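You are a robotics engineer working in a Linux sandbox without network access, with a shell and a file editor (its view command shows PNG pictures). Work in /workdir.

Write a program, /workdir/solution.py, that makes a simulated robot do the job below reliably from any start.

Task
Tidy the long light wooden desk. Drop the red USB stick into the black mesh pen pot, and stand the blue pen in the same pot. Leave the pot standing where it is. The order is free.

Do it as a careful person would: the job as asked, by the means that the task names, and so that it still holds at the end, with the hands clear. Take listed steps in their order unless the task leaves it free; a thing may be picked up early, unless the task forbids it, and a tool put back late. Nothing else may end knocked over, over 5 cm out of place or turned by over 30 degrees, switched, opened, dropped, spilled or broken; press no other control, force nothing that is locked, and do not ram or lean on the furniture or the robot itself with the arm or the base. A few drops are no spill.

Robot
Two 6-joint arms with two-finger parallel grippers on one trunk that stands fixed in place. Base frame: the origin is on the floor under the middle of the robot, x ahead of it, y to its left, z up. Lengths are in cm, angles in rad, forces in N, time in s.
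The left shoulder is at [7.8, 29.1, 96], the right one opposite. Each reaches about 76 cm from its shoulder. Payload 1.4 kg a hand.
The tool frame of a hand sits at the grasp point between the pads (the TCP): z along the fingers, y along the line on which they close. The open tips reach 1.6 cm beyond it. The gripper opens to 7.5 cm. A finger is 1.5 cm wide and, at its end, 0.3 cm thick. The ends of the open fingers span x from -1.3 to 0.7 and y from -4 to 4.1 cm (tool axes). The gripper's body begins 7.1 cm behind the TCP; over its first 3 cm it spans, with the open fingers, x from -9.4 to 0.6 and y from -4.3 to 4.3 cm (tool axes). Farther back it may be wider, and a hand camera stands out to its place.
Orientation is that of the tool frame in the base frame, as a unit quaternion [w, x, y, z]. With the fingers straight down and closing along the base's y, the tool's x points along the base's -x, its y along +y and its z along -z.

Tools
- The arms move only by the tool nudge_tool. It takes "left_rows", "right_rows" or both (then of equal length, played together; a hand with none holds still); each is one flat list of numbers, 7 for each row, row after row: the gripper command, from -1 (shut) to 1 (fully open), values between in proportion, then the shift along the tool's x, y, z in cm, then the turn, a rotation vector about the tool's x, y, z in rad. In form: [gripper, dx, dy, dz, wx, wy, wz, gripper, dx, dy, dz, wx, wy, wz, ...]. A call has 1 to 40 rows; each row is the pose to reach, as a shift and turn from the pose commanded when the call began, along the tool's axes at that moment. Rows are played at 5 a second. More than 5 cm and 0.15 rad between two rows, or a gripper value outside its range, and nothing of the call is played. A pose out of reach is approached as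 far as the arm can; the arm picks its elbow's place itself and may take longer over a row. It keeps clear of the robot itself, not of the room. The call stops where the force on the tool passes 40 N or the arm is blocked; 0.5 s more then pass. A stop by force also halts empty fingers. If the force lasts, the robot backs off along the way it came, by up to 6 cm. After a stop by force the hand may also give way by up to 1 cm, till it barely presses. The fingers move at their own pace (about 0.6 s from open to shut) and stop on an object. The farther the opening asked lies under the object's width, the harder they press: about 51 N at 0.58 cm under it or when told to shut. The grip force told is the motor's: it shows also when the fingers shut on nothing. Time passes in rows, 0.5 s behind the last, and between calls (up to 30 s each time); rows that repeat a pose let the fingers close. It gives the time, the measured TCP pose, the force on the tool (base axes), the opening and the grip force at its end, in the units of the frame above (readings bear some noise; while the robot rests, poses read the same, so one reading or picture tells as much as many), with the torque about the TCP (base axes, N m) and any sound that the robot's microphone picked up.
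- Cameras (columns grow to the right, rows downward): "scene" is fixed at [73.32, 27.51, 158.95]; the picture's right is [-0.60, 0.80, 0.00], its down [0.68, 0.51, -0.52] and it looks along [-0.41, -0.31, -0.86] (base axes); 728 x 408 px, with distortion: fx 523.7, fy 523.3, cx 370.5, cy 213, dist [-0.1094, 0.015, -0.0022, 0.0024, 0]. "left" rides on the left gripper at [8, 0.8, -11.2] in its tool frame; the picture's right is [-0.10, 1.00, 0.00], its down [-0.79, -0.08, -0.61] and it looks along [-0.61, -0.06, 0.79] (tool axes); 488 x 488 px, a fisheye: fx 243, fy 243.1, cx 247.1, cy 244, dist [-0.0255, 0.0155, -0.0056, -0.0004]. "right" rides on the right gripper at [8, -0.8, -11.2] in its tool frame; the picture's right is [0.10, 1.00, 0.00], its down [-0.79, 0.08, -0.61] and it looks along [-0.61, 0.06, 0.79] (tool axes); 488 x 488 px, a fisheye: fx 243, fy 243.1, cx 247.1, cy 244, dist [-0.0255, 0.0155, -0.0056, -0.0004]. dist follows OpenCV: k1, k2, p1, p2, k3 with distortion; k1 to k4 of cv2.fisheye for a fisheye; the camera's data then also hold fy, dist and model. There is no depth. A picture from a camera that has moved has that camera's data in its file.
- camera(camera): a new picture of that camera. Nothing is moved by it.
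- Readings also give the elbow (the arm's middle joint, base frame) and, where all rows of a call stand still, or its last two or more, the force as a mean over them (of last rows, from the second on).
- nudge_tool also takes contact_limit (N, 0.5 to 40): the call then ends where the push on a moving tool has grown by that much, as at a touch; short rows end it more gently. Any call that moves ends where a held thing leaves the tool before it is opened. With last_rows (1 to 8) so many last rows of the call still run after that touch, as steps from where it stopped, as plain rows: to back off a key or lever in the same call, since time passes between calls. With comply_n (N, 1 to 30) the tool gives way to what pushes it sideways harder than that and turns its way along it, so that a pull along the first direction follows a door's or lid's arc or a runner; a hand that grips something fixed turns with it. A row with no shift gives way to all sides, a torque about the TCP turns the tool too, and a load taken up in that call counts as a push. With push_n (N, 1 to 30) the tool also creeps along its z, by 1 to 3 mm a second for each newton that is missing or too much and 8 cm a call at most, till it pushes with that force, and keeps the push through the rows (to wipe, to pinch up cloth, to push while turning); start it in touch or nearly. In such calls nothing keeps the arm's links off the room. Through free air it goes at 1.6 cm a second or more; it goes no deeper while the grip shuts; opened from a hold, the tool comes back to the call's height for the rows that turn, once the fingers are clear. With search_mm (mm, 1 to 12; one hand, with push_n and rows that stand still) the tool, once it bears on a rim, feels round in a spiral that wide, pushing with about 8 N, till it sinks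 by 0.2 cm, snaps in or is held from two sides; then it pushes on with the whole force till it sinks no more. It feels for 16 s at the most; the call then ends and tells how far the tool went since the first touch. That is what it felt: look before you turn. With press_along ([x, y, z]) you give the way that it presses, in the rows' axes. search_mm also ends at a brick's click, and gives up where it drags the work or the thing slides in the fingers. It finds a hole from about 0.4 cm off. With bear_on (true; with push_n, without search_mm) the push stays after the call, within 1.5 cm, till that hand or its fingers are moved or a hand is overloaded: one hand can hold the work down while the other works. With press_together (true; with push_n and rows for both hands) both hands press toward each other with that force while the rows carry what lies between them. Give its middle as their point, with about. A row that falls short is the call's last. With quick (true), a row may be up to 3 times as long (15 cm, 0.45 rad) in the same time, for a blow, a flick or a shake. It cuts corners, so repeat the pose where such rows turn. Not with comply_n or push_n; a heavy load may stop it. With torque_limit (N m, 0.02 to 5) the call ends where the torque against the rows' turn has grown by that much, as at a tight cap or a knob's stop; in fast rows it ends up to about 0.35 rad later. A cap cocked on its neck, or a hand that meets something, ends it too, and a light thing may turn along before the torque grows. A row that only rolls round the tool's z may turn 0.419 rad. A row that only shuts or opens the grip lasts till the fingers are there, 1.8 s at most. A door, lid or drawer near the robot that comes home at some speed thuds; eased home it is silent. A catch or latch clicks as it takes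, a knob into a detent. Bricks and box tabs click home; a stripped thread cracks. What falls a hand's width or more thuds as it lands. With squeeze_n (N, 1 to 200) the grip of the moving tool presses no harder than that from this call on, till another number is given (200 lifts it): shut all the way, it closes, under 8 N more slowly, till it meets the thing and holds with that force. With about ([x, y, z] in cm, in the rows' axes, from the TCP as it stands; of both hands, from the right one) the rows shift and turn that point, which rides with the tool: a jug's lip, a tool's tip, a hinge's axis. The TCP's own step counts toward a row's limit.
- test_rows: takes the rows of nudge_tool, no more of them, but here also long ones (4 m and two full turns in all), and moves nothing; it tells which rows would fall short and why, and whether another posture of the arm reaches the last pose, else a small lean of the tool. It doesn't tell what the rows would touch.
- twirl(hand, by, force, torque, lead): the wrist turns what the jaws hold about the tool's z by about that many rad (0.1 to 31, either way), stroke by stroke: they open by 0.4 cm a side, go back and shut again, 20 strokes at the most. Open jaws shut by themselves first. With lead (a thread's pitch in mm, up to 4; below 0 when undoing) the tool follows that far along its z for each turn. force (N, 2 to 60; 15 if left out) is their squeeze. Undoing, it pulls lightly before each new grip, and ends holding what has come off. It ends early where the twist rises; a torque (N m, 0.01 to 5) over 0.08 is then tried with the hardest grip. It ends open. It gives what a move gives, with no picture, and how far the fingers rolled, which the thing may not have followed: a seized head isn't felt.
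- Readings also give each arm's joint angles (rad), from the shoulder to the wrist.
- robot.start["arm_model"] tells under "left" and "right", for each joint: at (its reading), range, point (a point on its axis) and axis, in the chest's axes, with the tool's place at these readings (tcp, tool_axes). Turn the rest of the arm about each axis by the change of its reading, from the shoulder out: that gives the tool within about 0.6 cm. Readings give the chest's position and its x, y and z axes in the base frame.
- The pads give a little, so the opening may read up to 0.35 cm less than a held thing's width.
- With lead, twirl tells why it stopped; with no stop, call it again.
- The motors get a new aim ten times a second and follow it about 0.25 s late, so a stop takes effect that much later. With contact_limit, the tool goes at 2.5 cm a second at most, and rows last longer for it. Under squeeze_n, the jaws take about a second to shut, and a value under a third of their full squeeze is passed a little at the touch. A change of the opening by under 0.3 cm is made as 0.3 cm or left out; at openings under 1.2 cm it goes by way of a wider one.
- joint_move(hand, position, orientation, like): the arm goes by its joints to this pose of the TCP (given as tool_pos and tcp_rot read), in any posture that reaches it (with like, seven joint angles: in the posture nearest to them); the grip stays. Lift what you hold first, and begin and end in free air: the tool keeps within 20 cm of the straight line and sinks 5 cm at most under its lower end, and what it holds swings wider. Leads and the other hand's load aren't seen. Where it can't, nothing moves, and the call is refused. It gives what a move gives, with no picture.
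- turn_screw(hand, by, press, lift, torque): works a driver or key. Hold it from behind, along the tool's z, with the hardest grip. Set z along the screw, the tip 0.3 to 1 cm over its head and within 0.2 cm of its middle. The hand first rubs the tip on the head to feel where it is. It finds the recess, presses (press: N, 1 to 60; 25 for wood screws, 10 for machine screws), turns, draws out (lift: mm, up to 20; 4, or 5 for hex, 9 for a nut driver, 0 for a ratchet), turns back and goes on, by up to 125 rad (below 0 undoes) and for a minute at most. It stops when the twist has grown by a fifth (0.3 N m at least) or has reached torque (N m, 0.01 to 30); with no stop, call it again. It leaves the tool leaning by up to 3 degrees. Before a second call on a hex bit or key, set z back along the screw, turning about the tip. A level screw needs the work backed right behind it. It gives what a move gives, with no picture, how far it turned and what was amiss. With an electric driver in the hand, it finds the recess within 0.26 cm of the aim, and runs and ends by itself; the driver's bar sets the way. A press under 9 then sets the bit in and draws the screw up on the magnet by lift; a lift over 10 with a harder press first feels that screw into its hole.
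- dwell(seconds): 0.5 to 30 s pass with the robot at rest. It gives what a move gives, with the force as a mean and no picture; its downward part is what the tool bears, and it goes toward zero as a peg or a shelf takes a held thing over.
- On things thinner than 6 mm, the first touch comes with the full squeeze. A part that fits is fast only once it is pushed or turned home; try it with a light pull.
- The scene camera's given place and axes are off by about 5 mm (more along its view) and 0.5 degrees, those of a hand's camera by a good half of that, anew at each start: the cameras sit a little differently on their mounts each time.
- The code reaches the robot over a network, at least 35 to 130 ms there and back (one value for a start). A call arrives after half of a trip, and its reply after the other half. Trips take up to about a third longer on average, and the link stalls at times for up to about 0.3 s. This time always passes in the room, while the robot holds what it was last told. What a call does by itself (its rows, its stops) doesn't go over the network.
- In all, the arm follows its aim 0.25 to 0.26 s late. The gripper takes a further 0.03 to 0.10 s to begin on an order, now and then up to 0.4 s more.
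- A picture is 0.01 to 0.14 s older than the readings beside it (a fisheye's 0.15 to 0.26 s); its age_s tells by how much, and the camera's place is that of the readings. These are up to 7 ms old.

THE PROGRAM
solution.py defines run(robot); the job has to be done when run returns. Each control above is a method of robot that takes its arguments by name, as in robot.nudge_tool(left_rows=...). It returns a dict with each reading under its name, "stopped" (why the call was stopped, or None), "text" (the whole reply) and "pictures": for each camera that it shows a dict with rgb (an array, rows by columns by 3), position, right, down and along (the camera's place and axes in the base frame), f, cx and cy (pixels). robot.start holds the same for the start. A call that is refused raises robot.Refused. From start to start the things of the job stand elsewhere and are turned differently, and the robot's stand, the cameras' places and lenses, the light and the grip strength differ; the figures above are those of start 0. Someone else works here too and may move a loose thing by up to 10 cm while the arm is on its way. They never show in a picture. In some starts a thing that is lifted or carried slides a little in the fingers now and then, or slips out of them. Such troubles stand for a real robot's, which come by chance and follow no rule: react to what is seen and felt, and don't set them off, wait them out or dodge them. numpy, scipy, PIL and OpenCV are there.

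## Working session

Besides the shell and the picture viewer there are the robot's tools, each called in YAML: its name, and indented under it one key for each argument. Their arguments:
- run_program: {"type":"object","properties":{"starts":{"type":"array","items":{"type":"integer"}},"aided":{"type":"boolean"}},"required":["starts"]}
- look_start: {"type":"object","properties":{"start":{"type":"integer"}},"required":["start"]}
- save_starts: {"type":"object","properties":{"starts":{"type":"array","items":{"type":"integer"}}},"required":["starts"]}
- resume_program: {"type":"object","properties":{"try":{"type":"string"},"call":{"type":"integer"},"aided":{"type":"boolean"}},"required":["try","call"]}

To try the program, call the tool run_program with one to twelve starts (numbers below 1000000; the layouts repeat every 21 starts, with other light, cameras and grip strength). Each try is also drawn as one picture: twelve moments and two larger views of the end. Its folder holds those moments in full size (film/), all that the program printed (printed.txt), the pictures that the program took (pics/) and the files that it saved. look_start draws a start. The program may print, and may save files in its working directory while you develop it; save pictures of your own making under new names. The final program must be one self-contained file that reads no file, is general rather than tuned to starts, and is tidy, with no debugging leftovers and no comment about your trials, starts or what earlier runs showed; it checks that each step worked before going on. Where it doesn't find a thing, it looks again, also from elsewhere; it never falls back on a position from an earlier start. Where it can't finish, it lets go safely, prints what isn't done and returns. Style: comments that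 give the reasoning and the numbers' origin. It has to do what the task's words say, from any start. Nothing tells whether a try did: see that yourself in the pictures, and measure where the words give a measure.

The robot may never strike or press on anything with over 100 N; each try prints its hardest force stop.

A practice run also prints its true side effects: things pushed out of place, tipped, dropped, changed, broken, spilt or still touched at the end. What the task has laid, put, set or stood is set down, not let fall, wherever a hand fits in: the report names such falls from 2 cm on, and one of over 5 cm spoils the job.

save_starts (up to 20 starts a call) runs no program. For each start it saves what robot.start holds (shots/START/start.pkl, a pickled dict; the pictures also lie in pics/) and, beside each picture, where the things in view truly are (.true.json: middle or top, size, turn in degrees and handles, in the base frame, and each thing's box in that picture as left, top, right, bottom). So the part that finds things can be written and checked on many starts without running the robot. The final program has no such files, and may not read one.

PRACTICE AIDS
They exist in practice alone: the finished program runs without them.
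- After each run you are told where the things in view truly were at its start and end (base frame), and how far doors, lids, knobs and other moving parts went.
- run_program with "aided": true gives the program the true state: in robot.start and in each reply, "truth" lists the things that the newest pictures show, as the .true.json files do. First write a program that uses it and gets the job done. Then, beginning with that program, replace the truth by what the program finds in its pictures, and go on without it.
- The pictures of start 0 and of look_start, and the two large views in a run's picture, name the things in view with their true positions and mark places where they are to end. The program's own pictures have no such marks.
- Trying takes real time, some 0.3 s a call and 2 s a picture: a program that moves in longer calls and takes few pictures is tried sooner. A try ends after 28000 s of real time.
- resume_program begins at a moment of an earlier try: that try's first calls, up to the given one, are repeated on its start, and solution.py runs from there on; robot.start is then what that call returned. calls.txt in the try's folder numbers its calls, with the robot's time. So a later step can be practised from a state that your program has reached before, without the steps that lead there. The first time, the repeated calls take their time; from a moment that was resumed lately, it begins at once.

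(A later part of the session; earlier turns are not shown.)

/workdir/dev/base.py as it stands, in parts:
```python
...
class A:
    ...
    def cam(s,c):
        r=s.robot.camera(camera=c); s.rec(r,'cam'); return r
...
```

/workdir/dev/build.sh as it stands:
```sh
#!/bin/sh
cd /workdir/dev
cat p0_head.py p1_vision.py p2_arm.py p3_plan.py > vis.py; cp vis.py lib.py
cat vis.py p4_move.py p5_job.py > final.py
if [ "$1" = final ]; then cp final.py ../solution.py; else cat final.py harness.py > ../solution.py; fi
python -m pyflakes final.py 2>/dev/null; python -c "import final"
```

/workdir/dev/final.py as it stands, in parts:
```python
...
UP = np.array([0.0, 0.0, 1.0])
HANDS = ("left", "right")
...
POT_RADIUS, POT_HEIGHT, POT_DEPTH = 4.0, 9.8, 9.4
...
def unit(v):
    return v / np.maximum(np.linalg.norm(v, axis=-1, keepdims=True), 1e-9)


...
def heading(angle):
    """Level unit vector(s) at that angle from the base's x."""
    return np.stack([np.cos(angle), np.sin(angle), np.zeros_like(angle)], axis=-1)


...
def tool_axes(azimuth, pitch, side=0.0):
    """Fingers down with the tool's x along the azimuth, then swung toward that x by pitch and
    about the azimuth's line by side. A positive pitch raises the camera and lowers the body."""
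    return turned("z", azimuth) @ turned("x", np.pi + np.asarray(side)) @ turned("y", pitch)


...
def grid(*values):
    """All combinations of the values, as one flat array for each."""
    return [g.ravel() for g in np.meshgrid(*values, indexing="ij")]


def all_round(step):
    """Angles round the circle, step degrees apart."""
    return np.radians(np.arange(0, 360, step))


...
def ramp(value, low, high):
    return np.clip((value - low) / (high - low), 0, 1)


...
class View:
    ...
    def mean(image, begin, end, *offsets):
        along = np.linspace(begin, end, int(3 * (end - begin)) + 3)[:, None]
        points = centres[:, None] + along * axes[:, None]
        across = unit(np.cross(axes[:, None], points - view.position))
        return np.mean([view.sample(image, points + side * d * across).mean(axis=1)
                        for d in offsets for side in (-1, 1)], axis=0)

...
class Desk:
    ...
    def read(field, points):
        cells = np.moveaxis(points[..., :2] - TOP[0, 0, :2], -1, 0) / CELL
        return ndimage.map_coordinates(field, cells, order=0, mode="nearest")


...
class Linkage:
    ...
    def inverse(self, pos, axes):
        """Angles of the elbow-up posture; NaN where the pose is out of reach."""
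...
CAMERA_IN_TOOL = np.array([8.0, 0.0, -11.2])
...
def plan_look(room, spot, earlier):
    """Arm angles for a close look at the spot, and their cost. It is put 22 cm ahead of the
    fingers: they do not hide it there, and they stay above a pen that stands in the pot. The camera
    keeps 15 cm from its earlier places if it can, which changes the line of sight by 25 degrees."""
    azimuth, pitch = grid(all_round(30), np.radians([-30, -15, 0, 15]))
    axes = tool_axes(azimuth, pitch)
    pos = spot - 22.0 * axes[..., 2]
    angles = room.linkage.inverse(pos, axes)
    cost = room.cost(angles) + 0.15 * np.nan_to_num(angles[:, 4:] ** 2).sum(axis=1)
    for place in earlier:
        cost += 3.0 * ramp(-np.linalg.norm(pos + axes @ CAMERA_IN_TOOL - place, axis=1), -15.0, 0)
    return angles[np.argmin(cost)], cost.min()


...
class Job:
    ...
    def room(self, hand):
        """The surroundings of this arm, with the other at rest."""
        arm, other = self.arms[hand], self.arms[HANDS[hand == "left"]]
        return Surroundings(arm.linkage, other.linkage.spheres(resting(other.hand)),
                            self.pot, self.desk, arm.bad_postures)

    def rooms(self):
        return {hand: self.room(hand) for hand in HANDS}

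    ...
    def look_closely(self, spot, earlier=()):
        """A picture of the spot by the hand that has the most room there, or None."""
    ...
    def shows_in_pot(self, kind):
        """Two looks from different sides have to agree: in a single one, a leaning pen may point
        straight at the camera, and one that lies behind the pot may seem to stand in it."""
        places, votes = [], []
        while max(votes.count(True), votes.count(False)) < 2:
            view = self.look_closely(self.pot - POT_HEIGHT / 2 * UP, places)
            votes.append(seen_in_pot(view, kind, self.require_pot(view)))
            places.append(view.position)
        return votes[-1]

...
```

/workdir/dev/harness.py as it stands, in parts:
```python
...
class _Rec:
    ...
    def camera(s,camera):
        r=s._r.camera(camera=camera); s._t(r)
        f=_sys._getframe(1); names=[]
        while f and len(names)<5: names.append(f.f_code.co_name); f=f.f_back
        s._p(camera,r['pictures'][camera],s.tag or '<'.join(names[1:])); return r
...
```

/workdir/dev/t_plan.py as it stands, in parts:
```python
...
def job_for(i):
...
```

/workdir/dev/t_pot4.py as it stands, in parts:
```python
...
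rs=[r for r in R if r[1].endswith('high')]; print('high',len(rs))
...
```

View /tmp/m616.png

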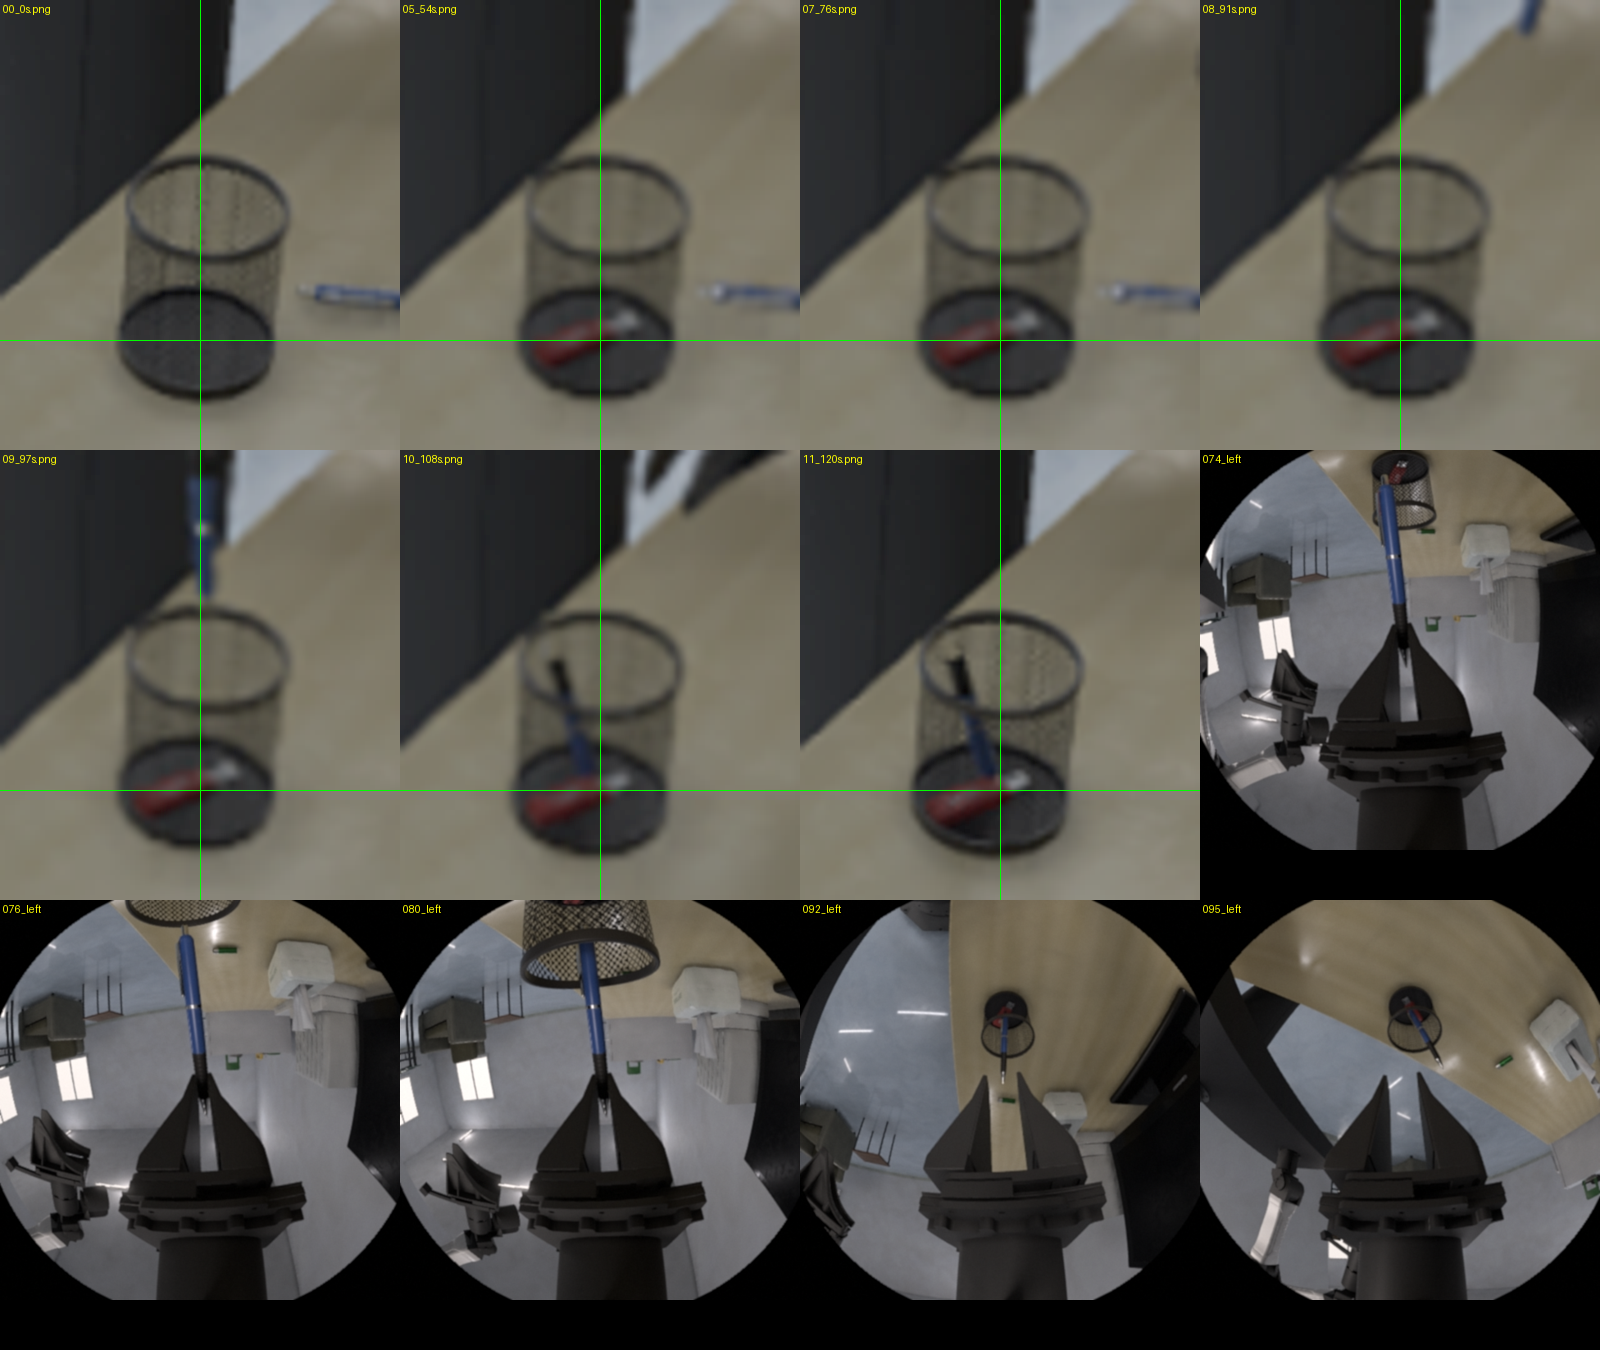

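```bash
cd /workdir/dev; cat > stub.py <<'E'
def run(robot):
    s = robot.start
    print({k: v for k, v in s.items() if k.startswith("left_") and "joint" not in k})
    robot.camera(camera="left")
    robot.camera(camera="scene")
E
cp stub.py ../solution.py
```

```text
(no output)
```

resume_program:
  try: "030_start616"
  call: 69

```text
start 616: the program ran to its end; ended at 102 s after 2 calls; force stops 0; side effects: pen is still touched; picture: runs/031_start616/film.png
truly, at the start (base frame, cm): usb stick middle [51.8, -15.4, 70.4], turned -7.0 degrees; pen pot middle [41.5, -0.2, 74.9], turned -51.0 degrees; pen middle [39.2, 12.7, 70.5], turned 78.0 degrees
truly, at the end (base frame, cm): usb stick middle [41.6, -0.8, 70.8], turned 117.0 degrees; pen pot middle [41.5, -0.2, 74.9], turned -51.0 degrees; pen middle [41.8, -0.8, 79.0], turned -38.0 degrees; aa battery middle [65.4, -15.5, 70.7], turned 45.0 degrees; white paper tissue middle [79.8, -5.7, 81.7], its own corners [[85.1, -8.3, 75.2], [75.0, -2.5, 75.4], [73.3, -1.0, 88.1], [85.8, -10.7, 88.1]], 11% lying open; white tissue pack middle [79.9, -5.7, 74.4], turned 55.0 degrees
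{'left_tool_pos': [41.88, -0.59, 83.34], 'left_tcp_rot': [0.527, 0.314, 0.759, -0.216], 'left_contact_force': [-0.1, -0.8, 3.3], 'left_torque': [0.09, 0.04, 0.06], 'left_width': 0.81, 'left_grasp_force': 58.1, 'left_elbow': [18.08, 20.41, 118.7]}
```

resume_program:
  try: "030_start616"
  call: 73

```text
start 616: the program ran to its end; ended at 105 s after 2 calls; force stops 0; side effects: pen is still touched; picture: runs/032_start616/film.png
truly, at the start (base frame, cm): usb stick middle [51.8, -15.4, 70.4], turned -7.0 degrees; pen pot middle [41.5, -0.2, 74.9], turned -51.0 degrees; pen middle [39.2, 12.7, 70.5], turned 78.0 degrees
truly, at the end (base frame, cm): usb stick middle [42.2, -1.2, 70.8], turned 117.0 degrees; pen pot middle [41.9, -0.6, 74.9], turned -51.0 degrees; pen middle [42.2, -1.2, 78.3], turned -38.0 degrees; aa battery middle [65.4, -15.5, 70.7], turned 45.0 degrees; white paper tissue middle [79.8, -5.7, 81.7], its own corners [[85.1, -8.3, 75.2], [75.0, -2.5, 75.4], [73.3, -1.0, 88.1], [85.8, -10.7, 88.1]], 11% lying open; white tissue pack middle [79.9, -5.7, 74.4], turned 55.0 degrees
{'left_tool_pos': [42.17, -0.85, 82.65], 'left_tcp_rot': [0.541, 0.312, 0.749, -0.221], 'left_contact_force': [-3.2, 1.8, 4.5], 'left_torque': [0.14, 0.09, 0.05], 'left_width': 0.81, 'left_grasp_force': 58.1, 'left_elbow': [19.08, 19.51, 117.9]}
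```

resume_program:
  try: "030_start616"
  call: 74

```text
start 616: the program ran to its end; ended at 107 s after 2 calls; force stops 0; side effects: none; picture: runs/033_start616/film.png
truly, at the start (base frame, cm): usb stick middle [51.8, -15.4, 70.4], turned -7.0 degrees; pen pot middle [41.5, -0.2, 74.9], turned -51.0 degrees; pen middle [39.2, 12.7, 70.5], turned 78.0 degrees
truly, at the end (base frame, cm): usb stick middle [42.2, -1.2, 70.8], turned 117.0 degrees; pen pot middle [42.0, -0.6, 74.9], turned -51.0 degrees; pen middle [43.5, -2.4, 77.9], turned -41.0 degrees; aa battery middle [65.4, -15.5, 70.7], turned 45.0 degrees; white paper tissue middle [79.8, -5.7, 81.7], its own corners [[85.1, -8.3, 75.2], [75.0, -2.5, 75.4], [73.3, -1.0, 88.1], [85.8, -10.7, 88.1]], 11% lying open; white tissue pack middle [79.9, -5.7, 74.4], turned 55.0 degrees
{'left_tool_pos': [42.0, -0.71, 82.01], 'left_tcp_rot': [0.534, 0.313, 0.754, -0.219], 'left_contact_force': [-1.6, 0.5, 1.2], 'left_mean force': [-1.44, 0.55, 2.98], 'left_torque': [-0.03, -0.11, 0.04], 'left_width': 2.11, 'left_grasp_force': 0.0, 'left_elbow': [19.31, 19.4, 117.72]}
```

```bash
cd /workdir/dev; ./build.sh final; cat t_plan.py; cat base.py | head -40; cat geo.py | head -30
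```

```text
from final import *
from geo import load
import base,time,sys,glob,pickle,final
View=lambda p:final.View(p,wood_tone(p))
class R: pass
def job_for(i):
    s,T=load(i); r=R(); r.start=s; j=Job(r); T=T['scene']
    j.pot=np.array([*T['pen pot']['centre'][:2],RIM_Z]); V=[View(p) for p in s['pictures'].values()]
    for d in sorted(glob.glob('/workdir/runs/*')):
        if int(d.split('start')[-1])%21==i and '012' not in d[:18] and int(d[14:17])>=5:
            try: L=pickle.load(open(d+'/log.pkl','rb'))
            except Exception: continue
            es=[e for e in L if e['tag'].startswith('survey') or (e['tag']=='start' and e['cam']=='scene')]
            if len(es)>=4: V=[View(e['pic']) for e in es]
    j.desk=Desk(V,j.pot)
    return j,T
def one(i):
    j,T=job_for(i); rs=j.rooms(); t=time.time(); o=[]
    for k,n in ((USB,'usb stick'),(PEN,'pen')):
        ly=Lying(k,np.array(T[n]['centre']),heading(np.radians(T[n]['yaw'])))
        h,g=plan_grip(rs,ly); ax,c=plan_drop(rs[h],g.held(ly)); dc=descent_cost(rs[h],*[a[None] for a in g.pose(ly)])[0]
        p,a=plan_lay_down(rs,h,g.held(ly)); cen=p+a@g.held(ly).centre
        o.append(f"{h[0]} s{g.sense(ly):.0f} p{np.degrees(g.pitch):.0f} sd{np.degrees(g.side):.0f} sk{np.degrees(g.skew):.0f} sl{g.slide} c{dc:.2f} (drop {c:.2f} tilt {np.degrees(np.arccos(-ax[2,2])):.0f}) lay {cen[:2].round()}")
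    looks=[min(plan_look(r,sp,())[1] for r in rs.values()) for sp in SEARCH_SPOTS]
    return f"{i} pot {j.pot[:2].round()} "+' | '.join(o)+f" looks {np.round(looks,1)}"
if __name__=='__main__':
    from multiprocessing import Pool
    print('\n'.join(Pool(2).map(one,range(21))))
import numpy as np, cv2, pickle, time
from scipy.spatial.transform import Rotation as Rot
def quat(q): return Rot.from_quat([q[1],q[2],q[3],q[0]]).as_matrix()
def pose(r,h): return np.array(r[h+'_tool_pos'],float), quat(r[h+'_tcp_rot'])
def down(az, tilt=0.):
    # tool x along azimuth az, z tilted toward +x by tilt
    x=np.array([np.cos(az),np.sin(az),0]); z=np.array([0,0,-1.])
    x,z=x*np.cos(tilt)-z*np.sin(tilt), z*np.cos(tilt)+x*np.sin(tilt)
    return np.column_stack([x,np.cross(z,x),z])
class A:
    def __init__(s,robot):
        s.robot=robot; s.r=robot.start; s.log=[]; s.g={'left':1,'right':1}
    def rec(s,r,tag):
        s.log.append((tag,r))
    def move(s,h,p,R,step=3,astep=.1,g=None,hold=0,**kw):
        if g is not None: s.g[h]=g
        p0,R0=pose(s.r,h)
        d=R0.T@(np.array(p)-p0); w=Rot.from_matrix(R0.T@R).as_rotvec()
        n=int(max(1,np.ceil(np.linalg.norm(d)/step),np.ceil(np.linalg.norm(w)/astep)))
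        rows=[]
        for k in list(range(1,n+1))+[n]*hold: rows+= [s.g[h],*(d*k/n),*(w*k/n)]
        s.r=s.robot.nudge_tool(**{h+'_rows':[float(v) for v in rows]},**kw)
        p1,R1=pose(s.r,h)
        print(h,'n',n,'t',s.r['time'],'want',np.round(p,2),'err',np.round(p1-p,2),'rot',np.round(np.degrees(Rot.from_matrix(R1@R.T).as_rotvec()),1),'F',s.r[h+'_contact_force'],'w',s.r[h+'_width'],s.r[h+'_grasp_force'],s.r['stopped'],list(s.r.get('pictures',{})))
        s.rec(s.r,'move')
        return s.r
    def cam(s,c):
        r=s.robot.camera(camera=c); s.rec(r,'cam'); return r
    def save(s): pickle.dump(s.log,open('log.pkl','wb'))
import numpy as np, cv2, pickle, json
from scipy.spatial.transform import Rotation as Rot
class Cam:
    def __init__(s,p):
        s.p=np.array(p['position'],float); s.R=np.column_stack([p['right'],p['down'],p['along']]).astype(float)
        s.f=np.array([p['f'],p.get('fy',p['f'])]); s.c=np.array([p['cx'],p['cy']]); s.k=np.array(p['dist'],float); s.fish=p['model']=='fisheye'
        s.rgb=p.get('rgb')
    def project(s,P):
        q=(np.asarray(P,float)-s.p)@s.R
        x,y,z=q[...,0],q[...,1],q[...,2]; k=s.k
        if s.fish:
            r=np.hypot(x,y)+1e-9; t=np.arctan2(r,z); t2=t*t
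            g=t*(1+t2*(k[0]+t2*(k[1]+t2*(k[2]+t2*k[3]))))/r
            u,v=x*g,y*g
        else:
            x,y=x/z,y/z; r2=x*x+y*y; g=1+r2*(k[0]+r2*(k[1]+r2*k[4]))
            u=x*g+2*k[2]*x*y+k[3]*(r2+2*x*x); v=y*g+k[2]*(r2+2*y*y)+2*k[3]*x*y
        return np.stack([u,v],-1)*s.f+s.c
    def rays(s,px):
        px=np.asarray(px,float); sh=px.shape[:-1]
        K=np.array([[s.f[0],0,s.c[0]],[0,s.f[1],s.c[1]],[0,0,1]])
        if s.fish:
            m=(px.reshape(-1,2)-s.c)/s.f; rd=np.linalg.norm(m,axis=1)+1e-9; t=rd.copy();k=s.k
            for _ in range(8): t2=t*t; t=rd/(1+t2*(k[0]+t2*(k[1]+t2*(k[2]+t2*k[3]))))
            d=np.column_stack([m*(np.sin(t)/rd)[:,None],np.cos(t)])
        else:
            m=cv2.undistortPoints(px.reshape(-1,1,2),K,s.k).reshape(-1,2); d=np.column_stack([m,np.ones(len(m))]); d/=np.linalg.norm(d,axis=1,keepdims=True)
        return (d@s.R.T).reshape(*sh,3)
    def plane(s,px,z):
        d=s.rays(px); return s.p+d*((z-s.p[2])/d[...,2])[...,None]
```

```bash
cd /workdir/dev; cat > t_votes.py <<'E'
from final import *
from t_plan import job_for
def plan(room,spot,earlier,sep,w):
    azimuth,pitch=grid(all_round(30),np.radians([-30,-15,0,15])); axes=tool_axes(azimuth,pitch)
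    pos=spot-22*axes[...,2]; ang=room.linkage.inverse(pos,axes); rc=room.cost(ang)
    cost=rc+0.15*np.nan_to_num(ang[:,4:]**2).sum(1); cam=pos+axes@CAMERA_IN_TOOL
    for p in earlier: cost=cost+w*ramp(-np.linalg.norm(cam-p,axis=1),-sep,0)
    i=np.argmin(cost); return cost[i],cam[i],rc[i]
OPT=[(15,3),(20,3),(25,3),(30,3),(30,5),(40,5)]
def one(i):
    j,T=job_for(i); rs=j.rooms(); spot=j.pot-POT_HEIGHT/2*UP; out={}
    for sep,w in OPT:
        for first in HANDS:
            hand,places,rcs,hs=first,[],[],''
            for n in range(5):
                P={h:plan(rs[h],spot,places,sep,w) for h in HANDS}
                hand=min(HANDS,key=lambda h:P[h][0]+.5*(h!=hand)); places.append(P[hand][1]); rcs.append(P[hand][2]); hs+=hand[0]
            az,lean=grid(all_round(10),np.radians([22,28,35])); ax=heading(az)*np.sin(lean)[:,None]+np.outer(np.cos(lean),UP)
            yes=np.degrees(np.arccos(ax@unit(np.array(places)-(spot+1.5*UP)).T))>30
            def miss(need,nos):
                r=[]
                for v in yes:
                    y=np.cumsum(v); n=np.cumsum(~v)
                    k=np.flatnonzero((y>=need)|(n>=nos))[0]; r.append((y[k]<need,k+1))
                return np.mean(r,axis=0)
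            out[sep,w,first]=[*miss(2,2),*miss(2,3),*miss(2,4),max(rcs[:2]),max(rcs[:4]),hs[0]!=hs[1]]
    return out
if __name__=='__main__':
    from multiprocessing import Pool
    R=Pool(2).map(one,range(21))
    for sep,w in OPT:
        a=np.array([r[sep,w,f] for r in R for f in HANDS])
        print(sep,w,'miss/looks 2:2 %.3f %.2f  2:3 %.3f %.2f  2:4 %.3f %.2f'%tuple(a[:,:6].mean(0)),'worst layout',a[:,[0,2,4]].max(0).round(2),'room cost 2 looks mean/max %.2f %.2f; 4 looks %.2f %.2f'%(a[:,6].mean(),a[:,6].max(),a[:,7].mean(),a[:,7].max()),'hand change %.2f'%a[:,8].mean())
E
time python3 t_votes.py
```

```text
15 3 miss/looks 2:2 0.293 2.34  2:3 0.149 2.74  2:4 0.043 2.90 worst layout [0.42 0.26 0.15] room cost 2 looks mean/max 0.01 0.12; 4 looks 0.07 0.47 hand change 0.29
20 3 miss/looks 2:2 0.229 2.35  2:3 0.049 2.68  2:4 0.003 2.73 worst layout [0.29 0.19 0.04] room cost 2 looks mean/max 0.01 0.13; 4 looks 0.16 0.70 hand change 0.31
25 3 miss/looks 2:2 0.166 2.48  2:3 0.061 2.69  2:4 0.011 2.75 worst layout [0.3  0.13 0.03] room cost 2 looks mean/max 0.00 0.02; 4 looks 0.17 0.70 hand change 0.90
30 3 miss/looks 2:2 0.151 2.50  2:3 0.024 2.68  2:4 0.000 2.70 worst layout [0.3  0.09 0.  ] room cost 2 looks mean/max 0.01 0.57; 4 looks 0.17 0.70 hand change 1.00
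30 5 miss/looks 2:2 0.139 2.52  2:3 0.013 2.67  2:4 0.002 2.68 worst layout [0.3  0.09 0.02] room cost 2 looks mean/max 0.01 0.57; 4 looks 0.22 0.98 hand change 1.00
40 5 miss/looks 2:2 0.125 2.54  2:3 0.000 2.67  2:4 0.000 2.67 worst layout [0.2 0.  0. ] room cost 2 looks mean/max 0.06 0.57; 4 looks 0.19 0.98 hand change 1.00
real	0m18.322s
user	0m25.574s
sys	0m2.358s
```

```bash
cd /workdir/dev; mkdir -p old/v6 && cp p?_*.py final.py old/v6/; python3 - <<'E'
import re
s=open('p3_plan.py').read()
a='''keeps 15 cm from its earlier places if it can, which changes the line of sight by 25 degrees."""'''
b='''keeps 30 cm from its earlier places if it can, which changes the line of sight by 50 degrees."""'''
assert a in s; s=s.replace(a,b)
a='- place, axis=1), -15.0, 0)'; assert a in s; s=s.replace(a,'- place, axis=1), -30.0, 0)')
open('p3_plan.py','w').write(s)
s=open('p5_job.py').read()
a=s[s.index('        """Two looks from different sides have to agree'):s.index('            view = self.look_closely(self.pot - POT_HEIGHT')]
b='''        """It has to show from two sides, since a pen that lies behind the pot may seem to stand in
        it from one. It may fail to show from two: within 30 degrees of a leaning pen's own line,
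        its grip hides its colour."""
        places, votes = [], []
        while votes.count(True) < 2 and votes.count(False) < 3:
'''
s=s.replace(a,b); open('p5_job.py','w').write(s)
E
./build.sh final; diff old/v6/final.py final.py; awk 'length>100' final.py; for i in 1 2 3 4; do echo "--- $i"; cat inject$i.py; done; tail -5 ../runs/026_*/solution.py | head -20
```

```text
789c789
<     keeps 15 cm from its earlier places if it can, which changes the line of sight by 25 degrees."""
---
>     keeps 30 cm from its earlier places if it can, which changes the line of sight by 50 degrees."""
796c796
<         cost += 3.0 * ramp(-np.linalg.norm(pos + axes @ CAMERA_IN_TOOL - place, axis=1), -15.0, 0)
---
>         cost += 3.0 * ramp(-np.linalg.norm(pos + axes @ CAMERA_IN_TOOL - place, axis=1), -30.0, 0)
1230,1231c1230,1232
<         """Two looks from different sides have to agree: in a single one, a leaning pen may point
<         straight at the camera, and one that lies behind the pot may seem to stand in it."""
---
>         """It has to show from two sides, since a pen that lies behind the pot may seem to stand in
>         it from one. It may fail to show from two: within 30 degrees of a leaning pen's own line,
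>         its grip hides its colour."""
1233c1234
<         while max(votes.count(True), votes.count(False)) < 2:
---
>         while votes.count(True) < 2 and votes.count(False) < 3:
--- 1

# fault injection: blind scene camera, forced detours
_View=View
def View(p,w):
    if p['model']!='fisheye': p=dict(p,rgb=np.full_like(p['rgb'],90))
    return _View(p,w)
_pg=plan_grip; _pd=plan_drop; _n={USB:0,PEN:0}; _force=[False]
def plan_drop(room,held):
    a,c=_pd(room,held)
    import sys
    if sys._getframe(1).f_code.co_name=='place' and held.kind is USB and _n[USB]==0: _n[USB]=1; return a,1e3
    return a,c
def plan_grip(rooms,lying):
    h,g=_pg(rooms,lying)
    if lying.kind is PEN and _n[PEN]<2:
        _n[PEN]+=1
        for g2 in (replace(g,slide=4.8 if _n[PEN]==1 else 9.6,skew=np.radians(20 if _n[PEN]==1 else 0)),replace(g,slide=4.8)):
            if descent_cost(rooms[h],*[a[None] for a in g2.pose(lying)])[0]<3: print('forced',g2.slide,g2.skew); return h,g2
    return h,g
--- 2

# fault injection: the pot is believed 8 cm off; or the pen can never be placed
_survey=Job.survey; _sight=Job.sight_pot; ROUNDS=12
def survey(self):
    _survey(self); a=(self.pot[0]*7)%6.28; self.pot=self.pot+8*heading(a); print('pot believed at',self.pot.round(1))
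Job.survey=survey
_place=Job.place
def place(self):
    if self.held.kind is PEN and self.link.robot.start['left_tool_pos'][0]%1<0.5:
        global ROUNDS
        self.check_hold(); raise Setback('injected')
    _place(self)
Job.place=place
--- 3

# fault injection: first grips forced to be endwise / strongly skewed
_pg=plan_grip; _picked={USB:0,PEN:0}; _pick=Job.pick; _mode=[0]
def pick(self,lying):
    _mode[0]=int(abs(self.link.robot.start['left_tool_pos'][0])*100)%2
    _pick(self,lying); _picked[lying.kind]+=1; print('picked',lying.kind.name,'width',self.arm.width)
Job.pick=pick
def plan_grip(rooms,lying):
    h,g=_pg(rooms,lying)
    if _picked[lying.kind]==0:
        sk=90 if lying.kind is USB and _mode[0]==0 else 40
        c=[(grip_cost(rooms[hh],g2,lying)[0]+abs(p-10)/40,hh,g2) for hh in HANDS for p in (-20,0,10,20) for s in (1,-1) for q in (sk,-sk) for g2 in [Grip(s*lying.axis,np.radians(p),0.0,np.radians(q),0.0)]]
        c=min(c,key=lambda x:x[0])
        if c[0]<3: print('forced',lying.kind.name,c[1],np.degrees([c[2].pitch,c[2].skew]).round()); return c[1:]
    return h,g
--- 4

# fault injection: each thing is lost near the pot (pen twice); every check takes three views
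_place=Job.place; _n={USB:1,PEN:2}; _rng=np.random.default_rng()
def place(self):
    k=self.held.kind
    if _n[k]>0:
        self.check_hold(); axes,cost=plan_drop(self.room(self.arm.hand),self.held)
        if cost<FORBIDDEN:
            for _ in range(50):
                rim=self.pot+_rng.uniform(6,9)*heading(_rng.uniform(0,6.3)); pos=way_in(self.held,rim,axes)[0]
                room=self.room(self.arm.hand)
                if room.worst([pos],axes)[0]<2 and Desk.read(self.desk.to_edge,rim[None])[0]>14:
                    _n[k]-=1; self.maybe_in_pot=True
                    self.go_to_pose(self.arm.hand,pos,axes); self.let_go(); raise Setback('injected loss')
    _place(self)
Job.place=place
def shows_in_pot(self,kind):
    places=[]; v=[]
    for _ in range(3):
        view=self.look_closely(self.pot-POT_HEIGHT/2*UP,places); rim=self.require_pot(view)
        s=seen_in_pot(view,kind,rim); places.append(view.position)
        x,y=grid(*[np.arange(-3.6,3.7,0.2)]*2); spots=rim-POT_DEPTH*UP+np.column_stack([x,y,np.full(len(x),0.7)])
        v.append((bool(s),round(_scores[-1][2] if kind is PEN else float(view.sample(view.colour[USB],spots[np.hypot(x,y)<3.7]).sum()*.04),2),(view.position-self.pot).round().tolist()))
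    print('CHECK',kind.name,v)
    return sum(a[0] for a in v)>=2
Job.shows_in_pot=shows_in_pottail: option used in invalid context -- 5
```

```bash
cd /workdir/dev; python3 - <<'E'
s=open('inject4.py').read()
s=s[:s.index('def shows_in_pot')].replace('; every check takes three views','')
s+='''_seen=seen_in_pot
def seen_in_pot(view,kind,rim):
    r=_seen(view,kind,rim); print('  vote',kind.name,bool(r),(view.position-rim).round()); return r
'''
open('inject5.py','w').write(s)
E
cat final.py inject5.py > ../solution.py; python3 -m py_compile ../solution.py
```

```text
(no output)
```

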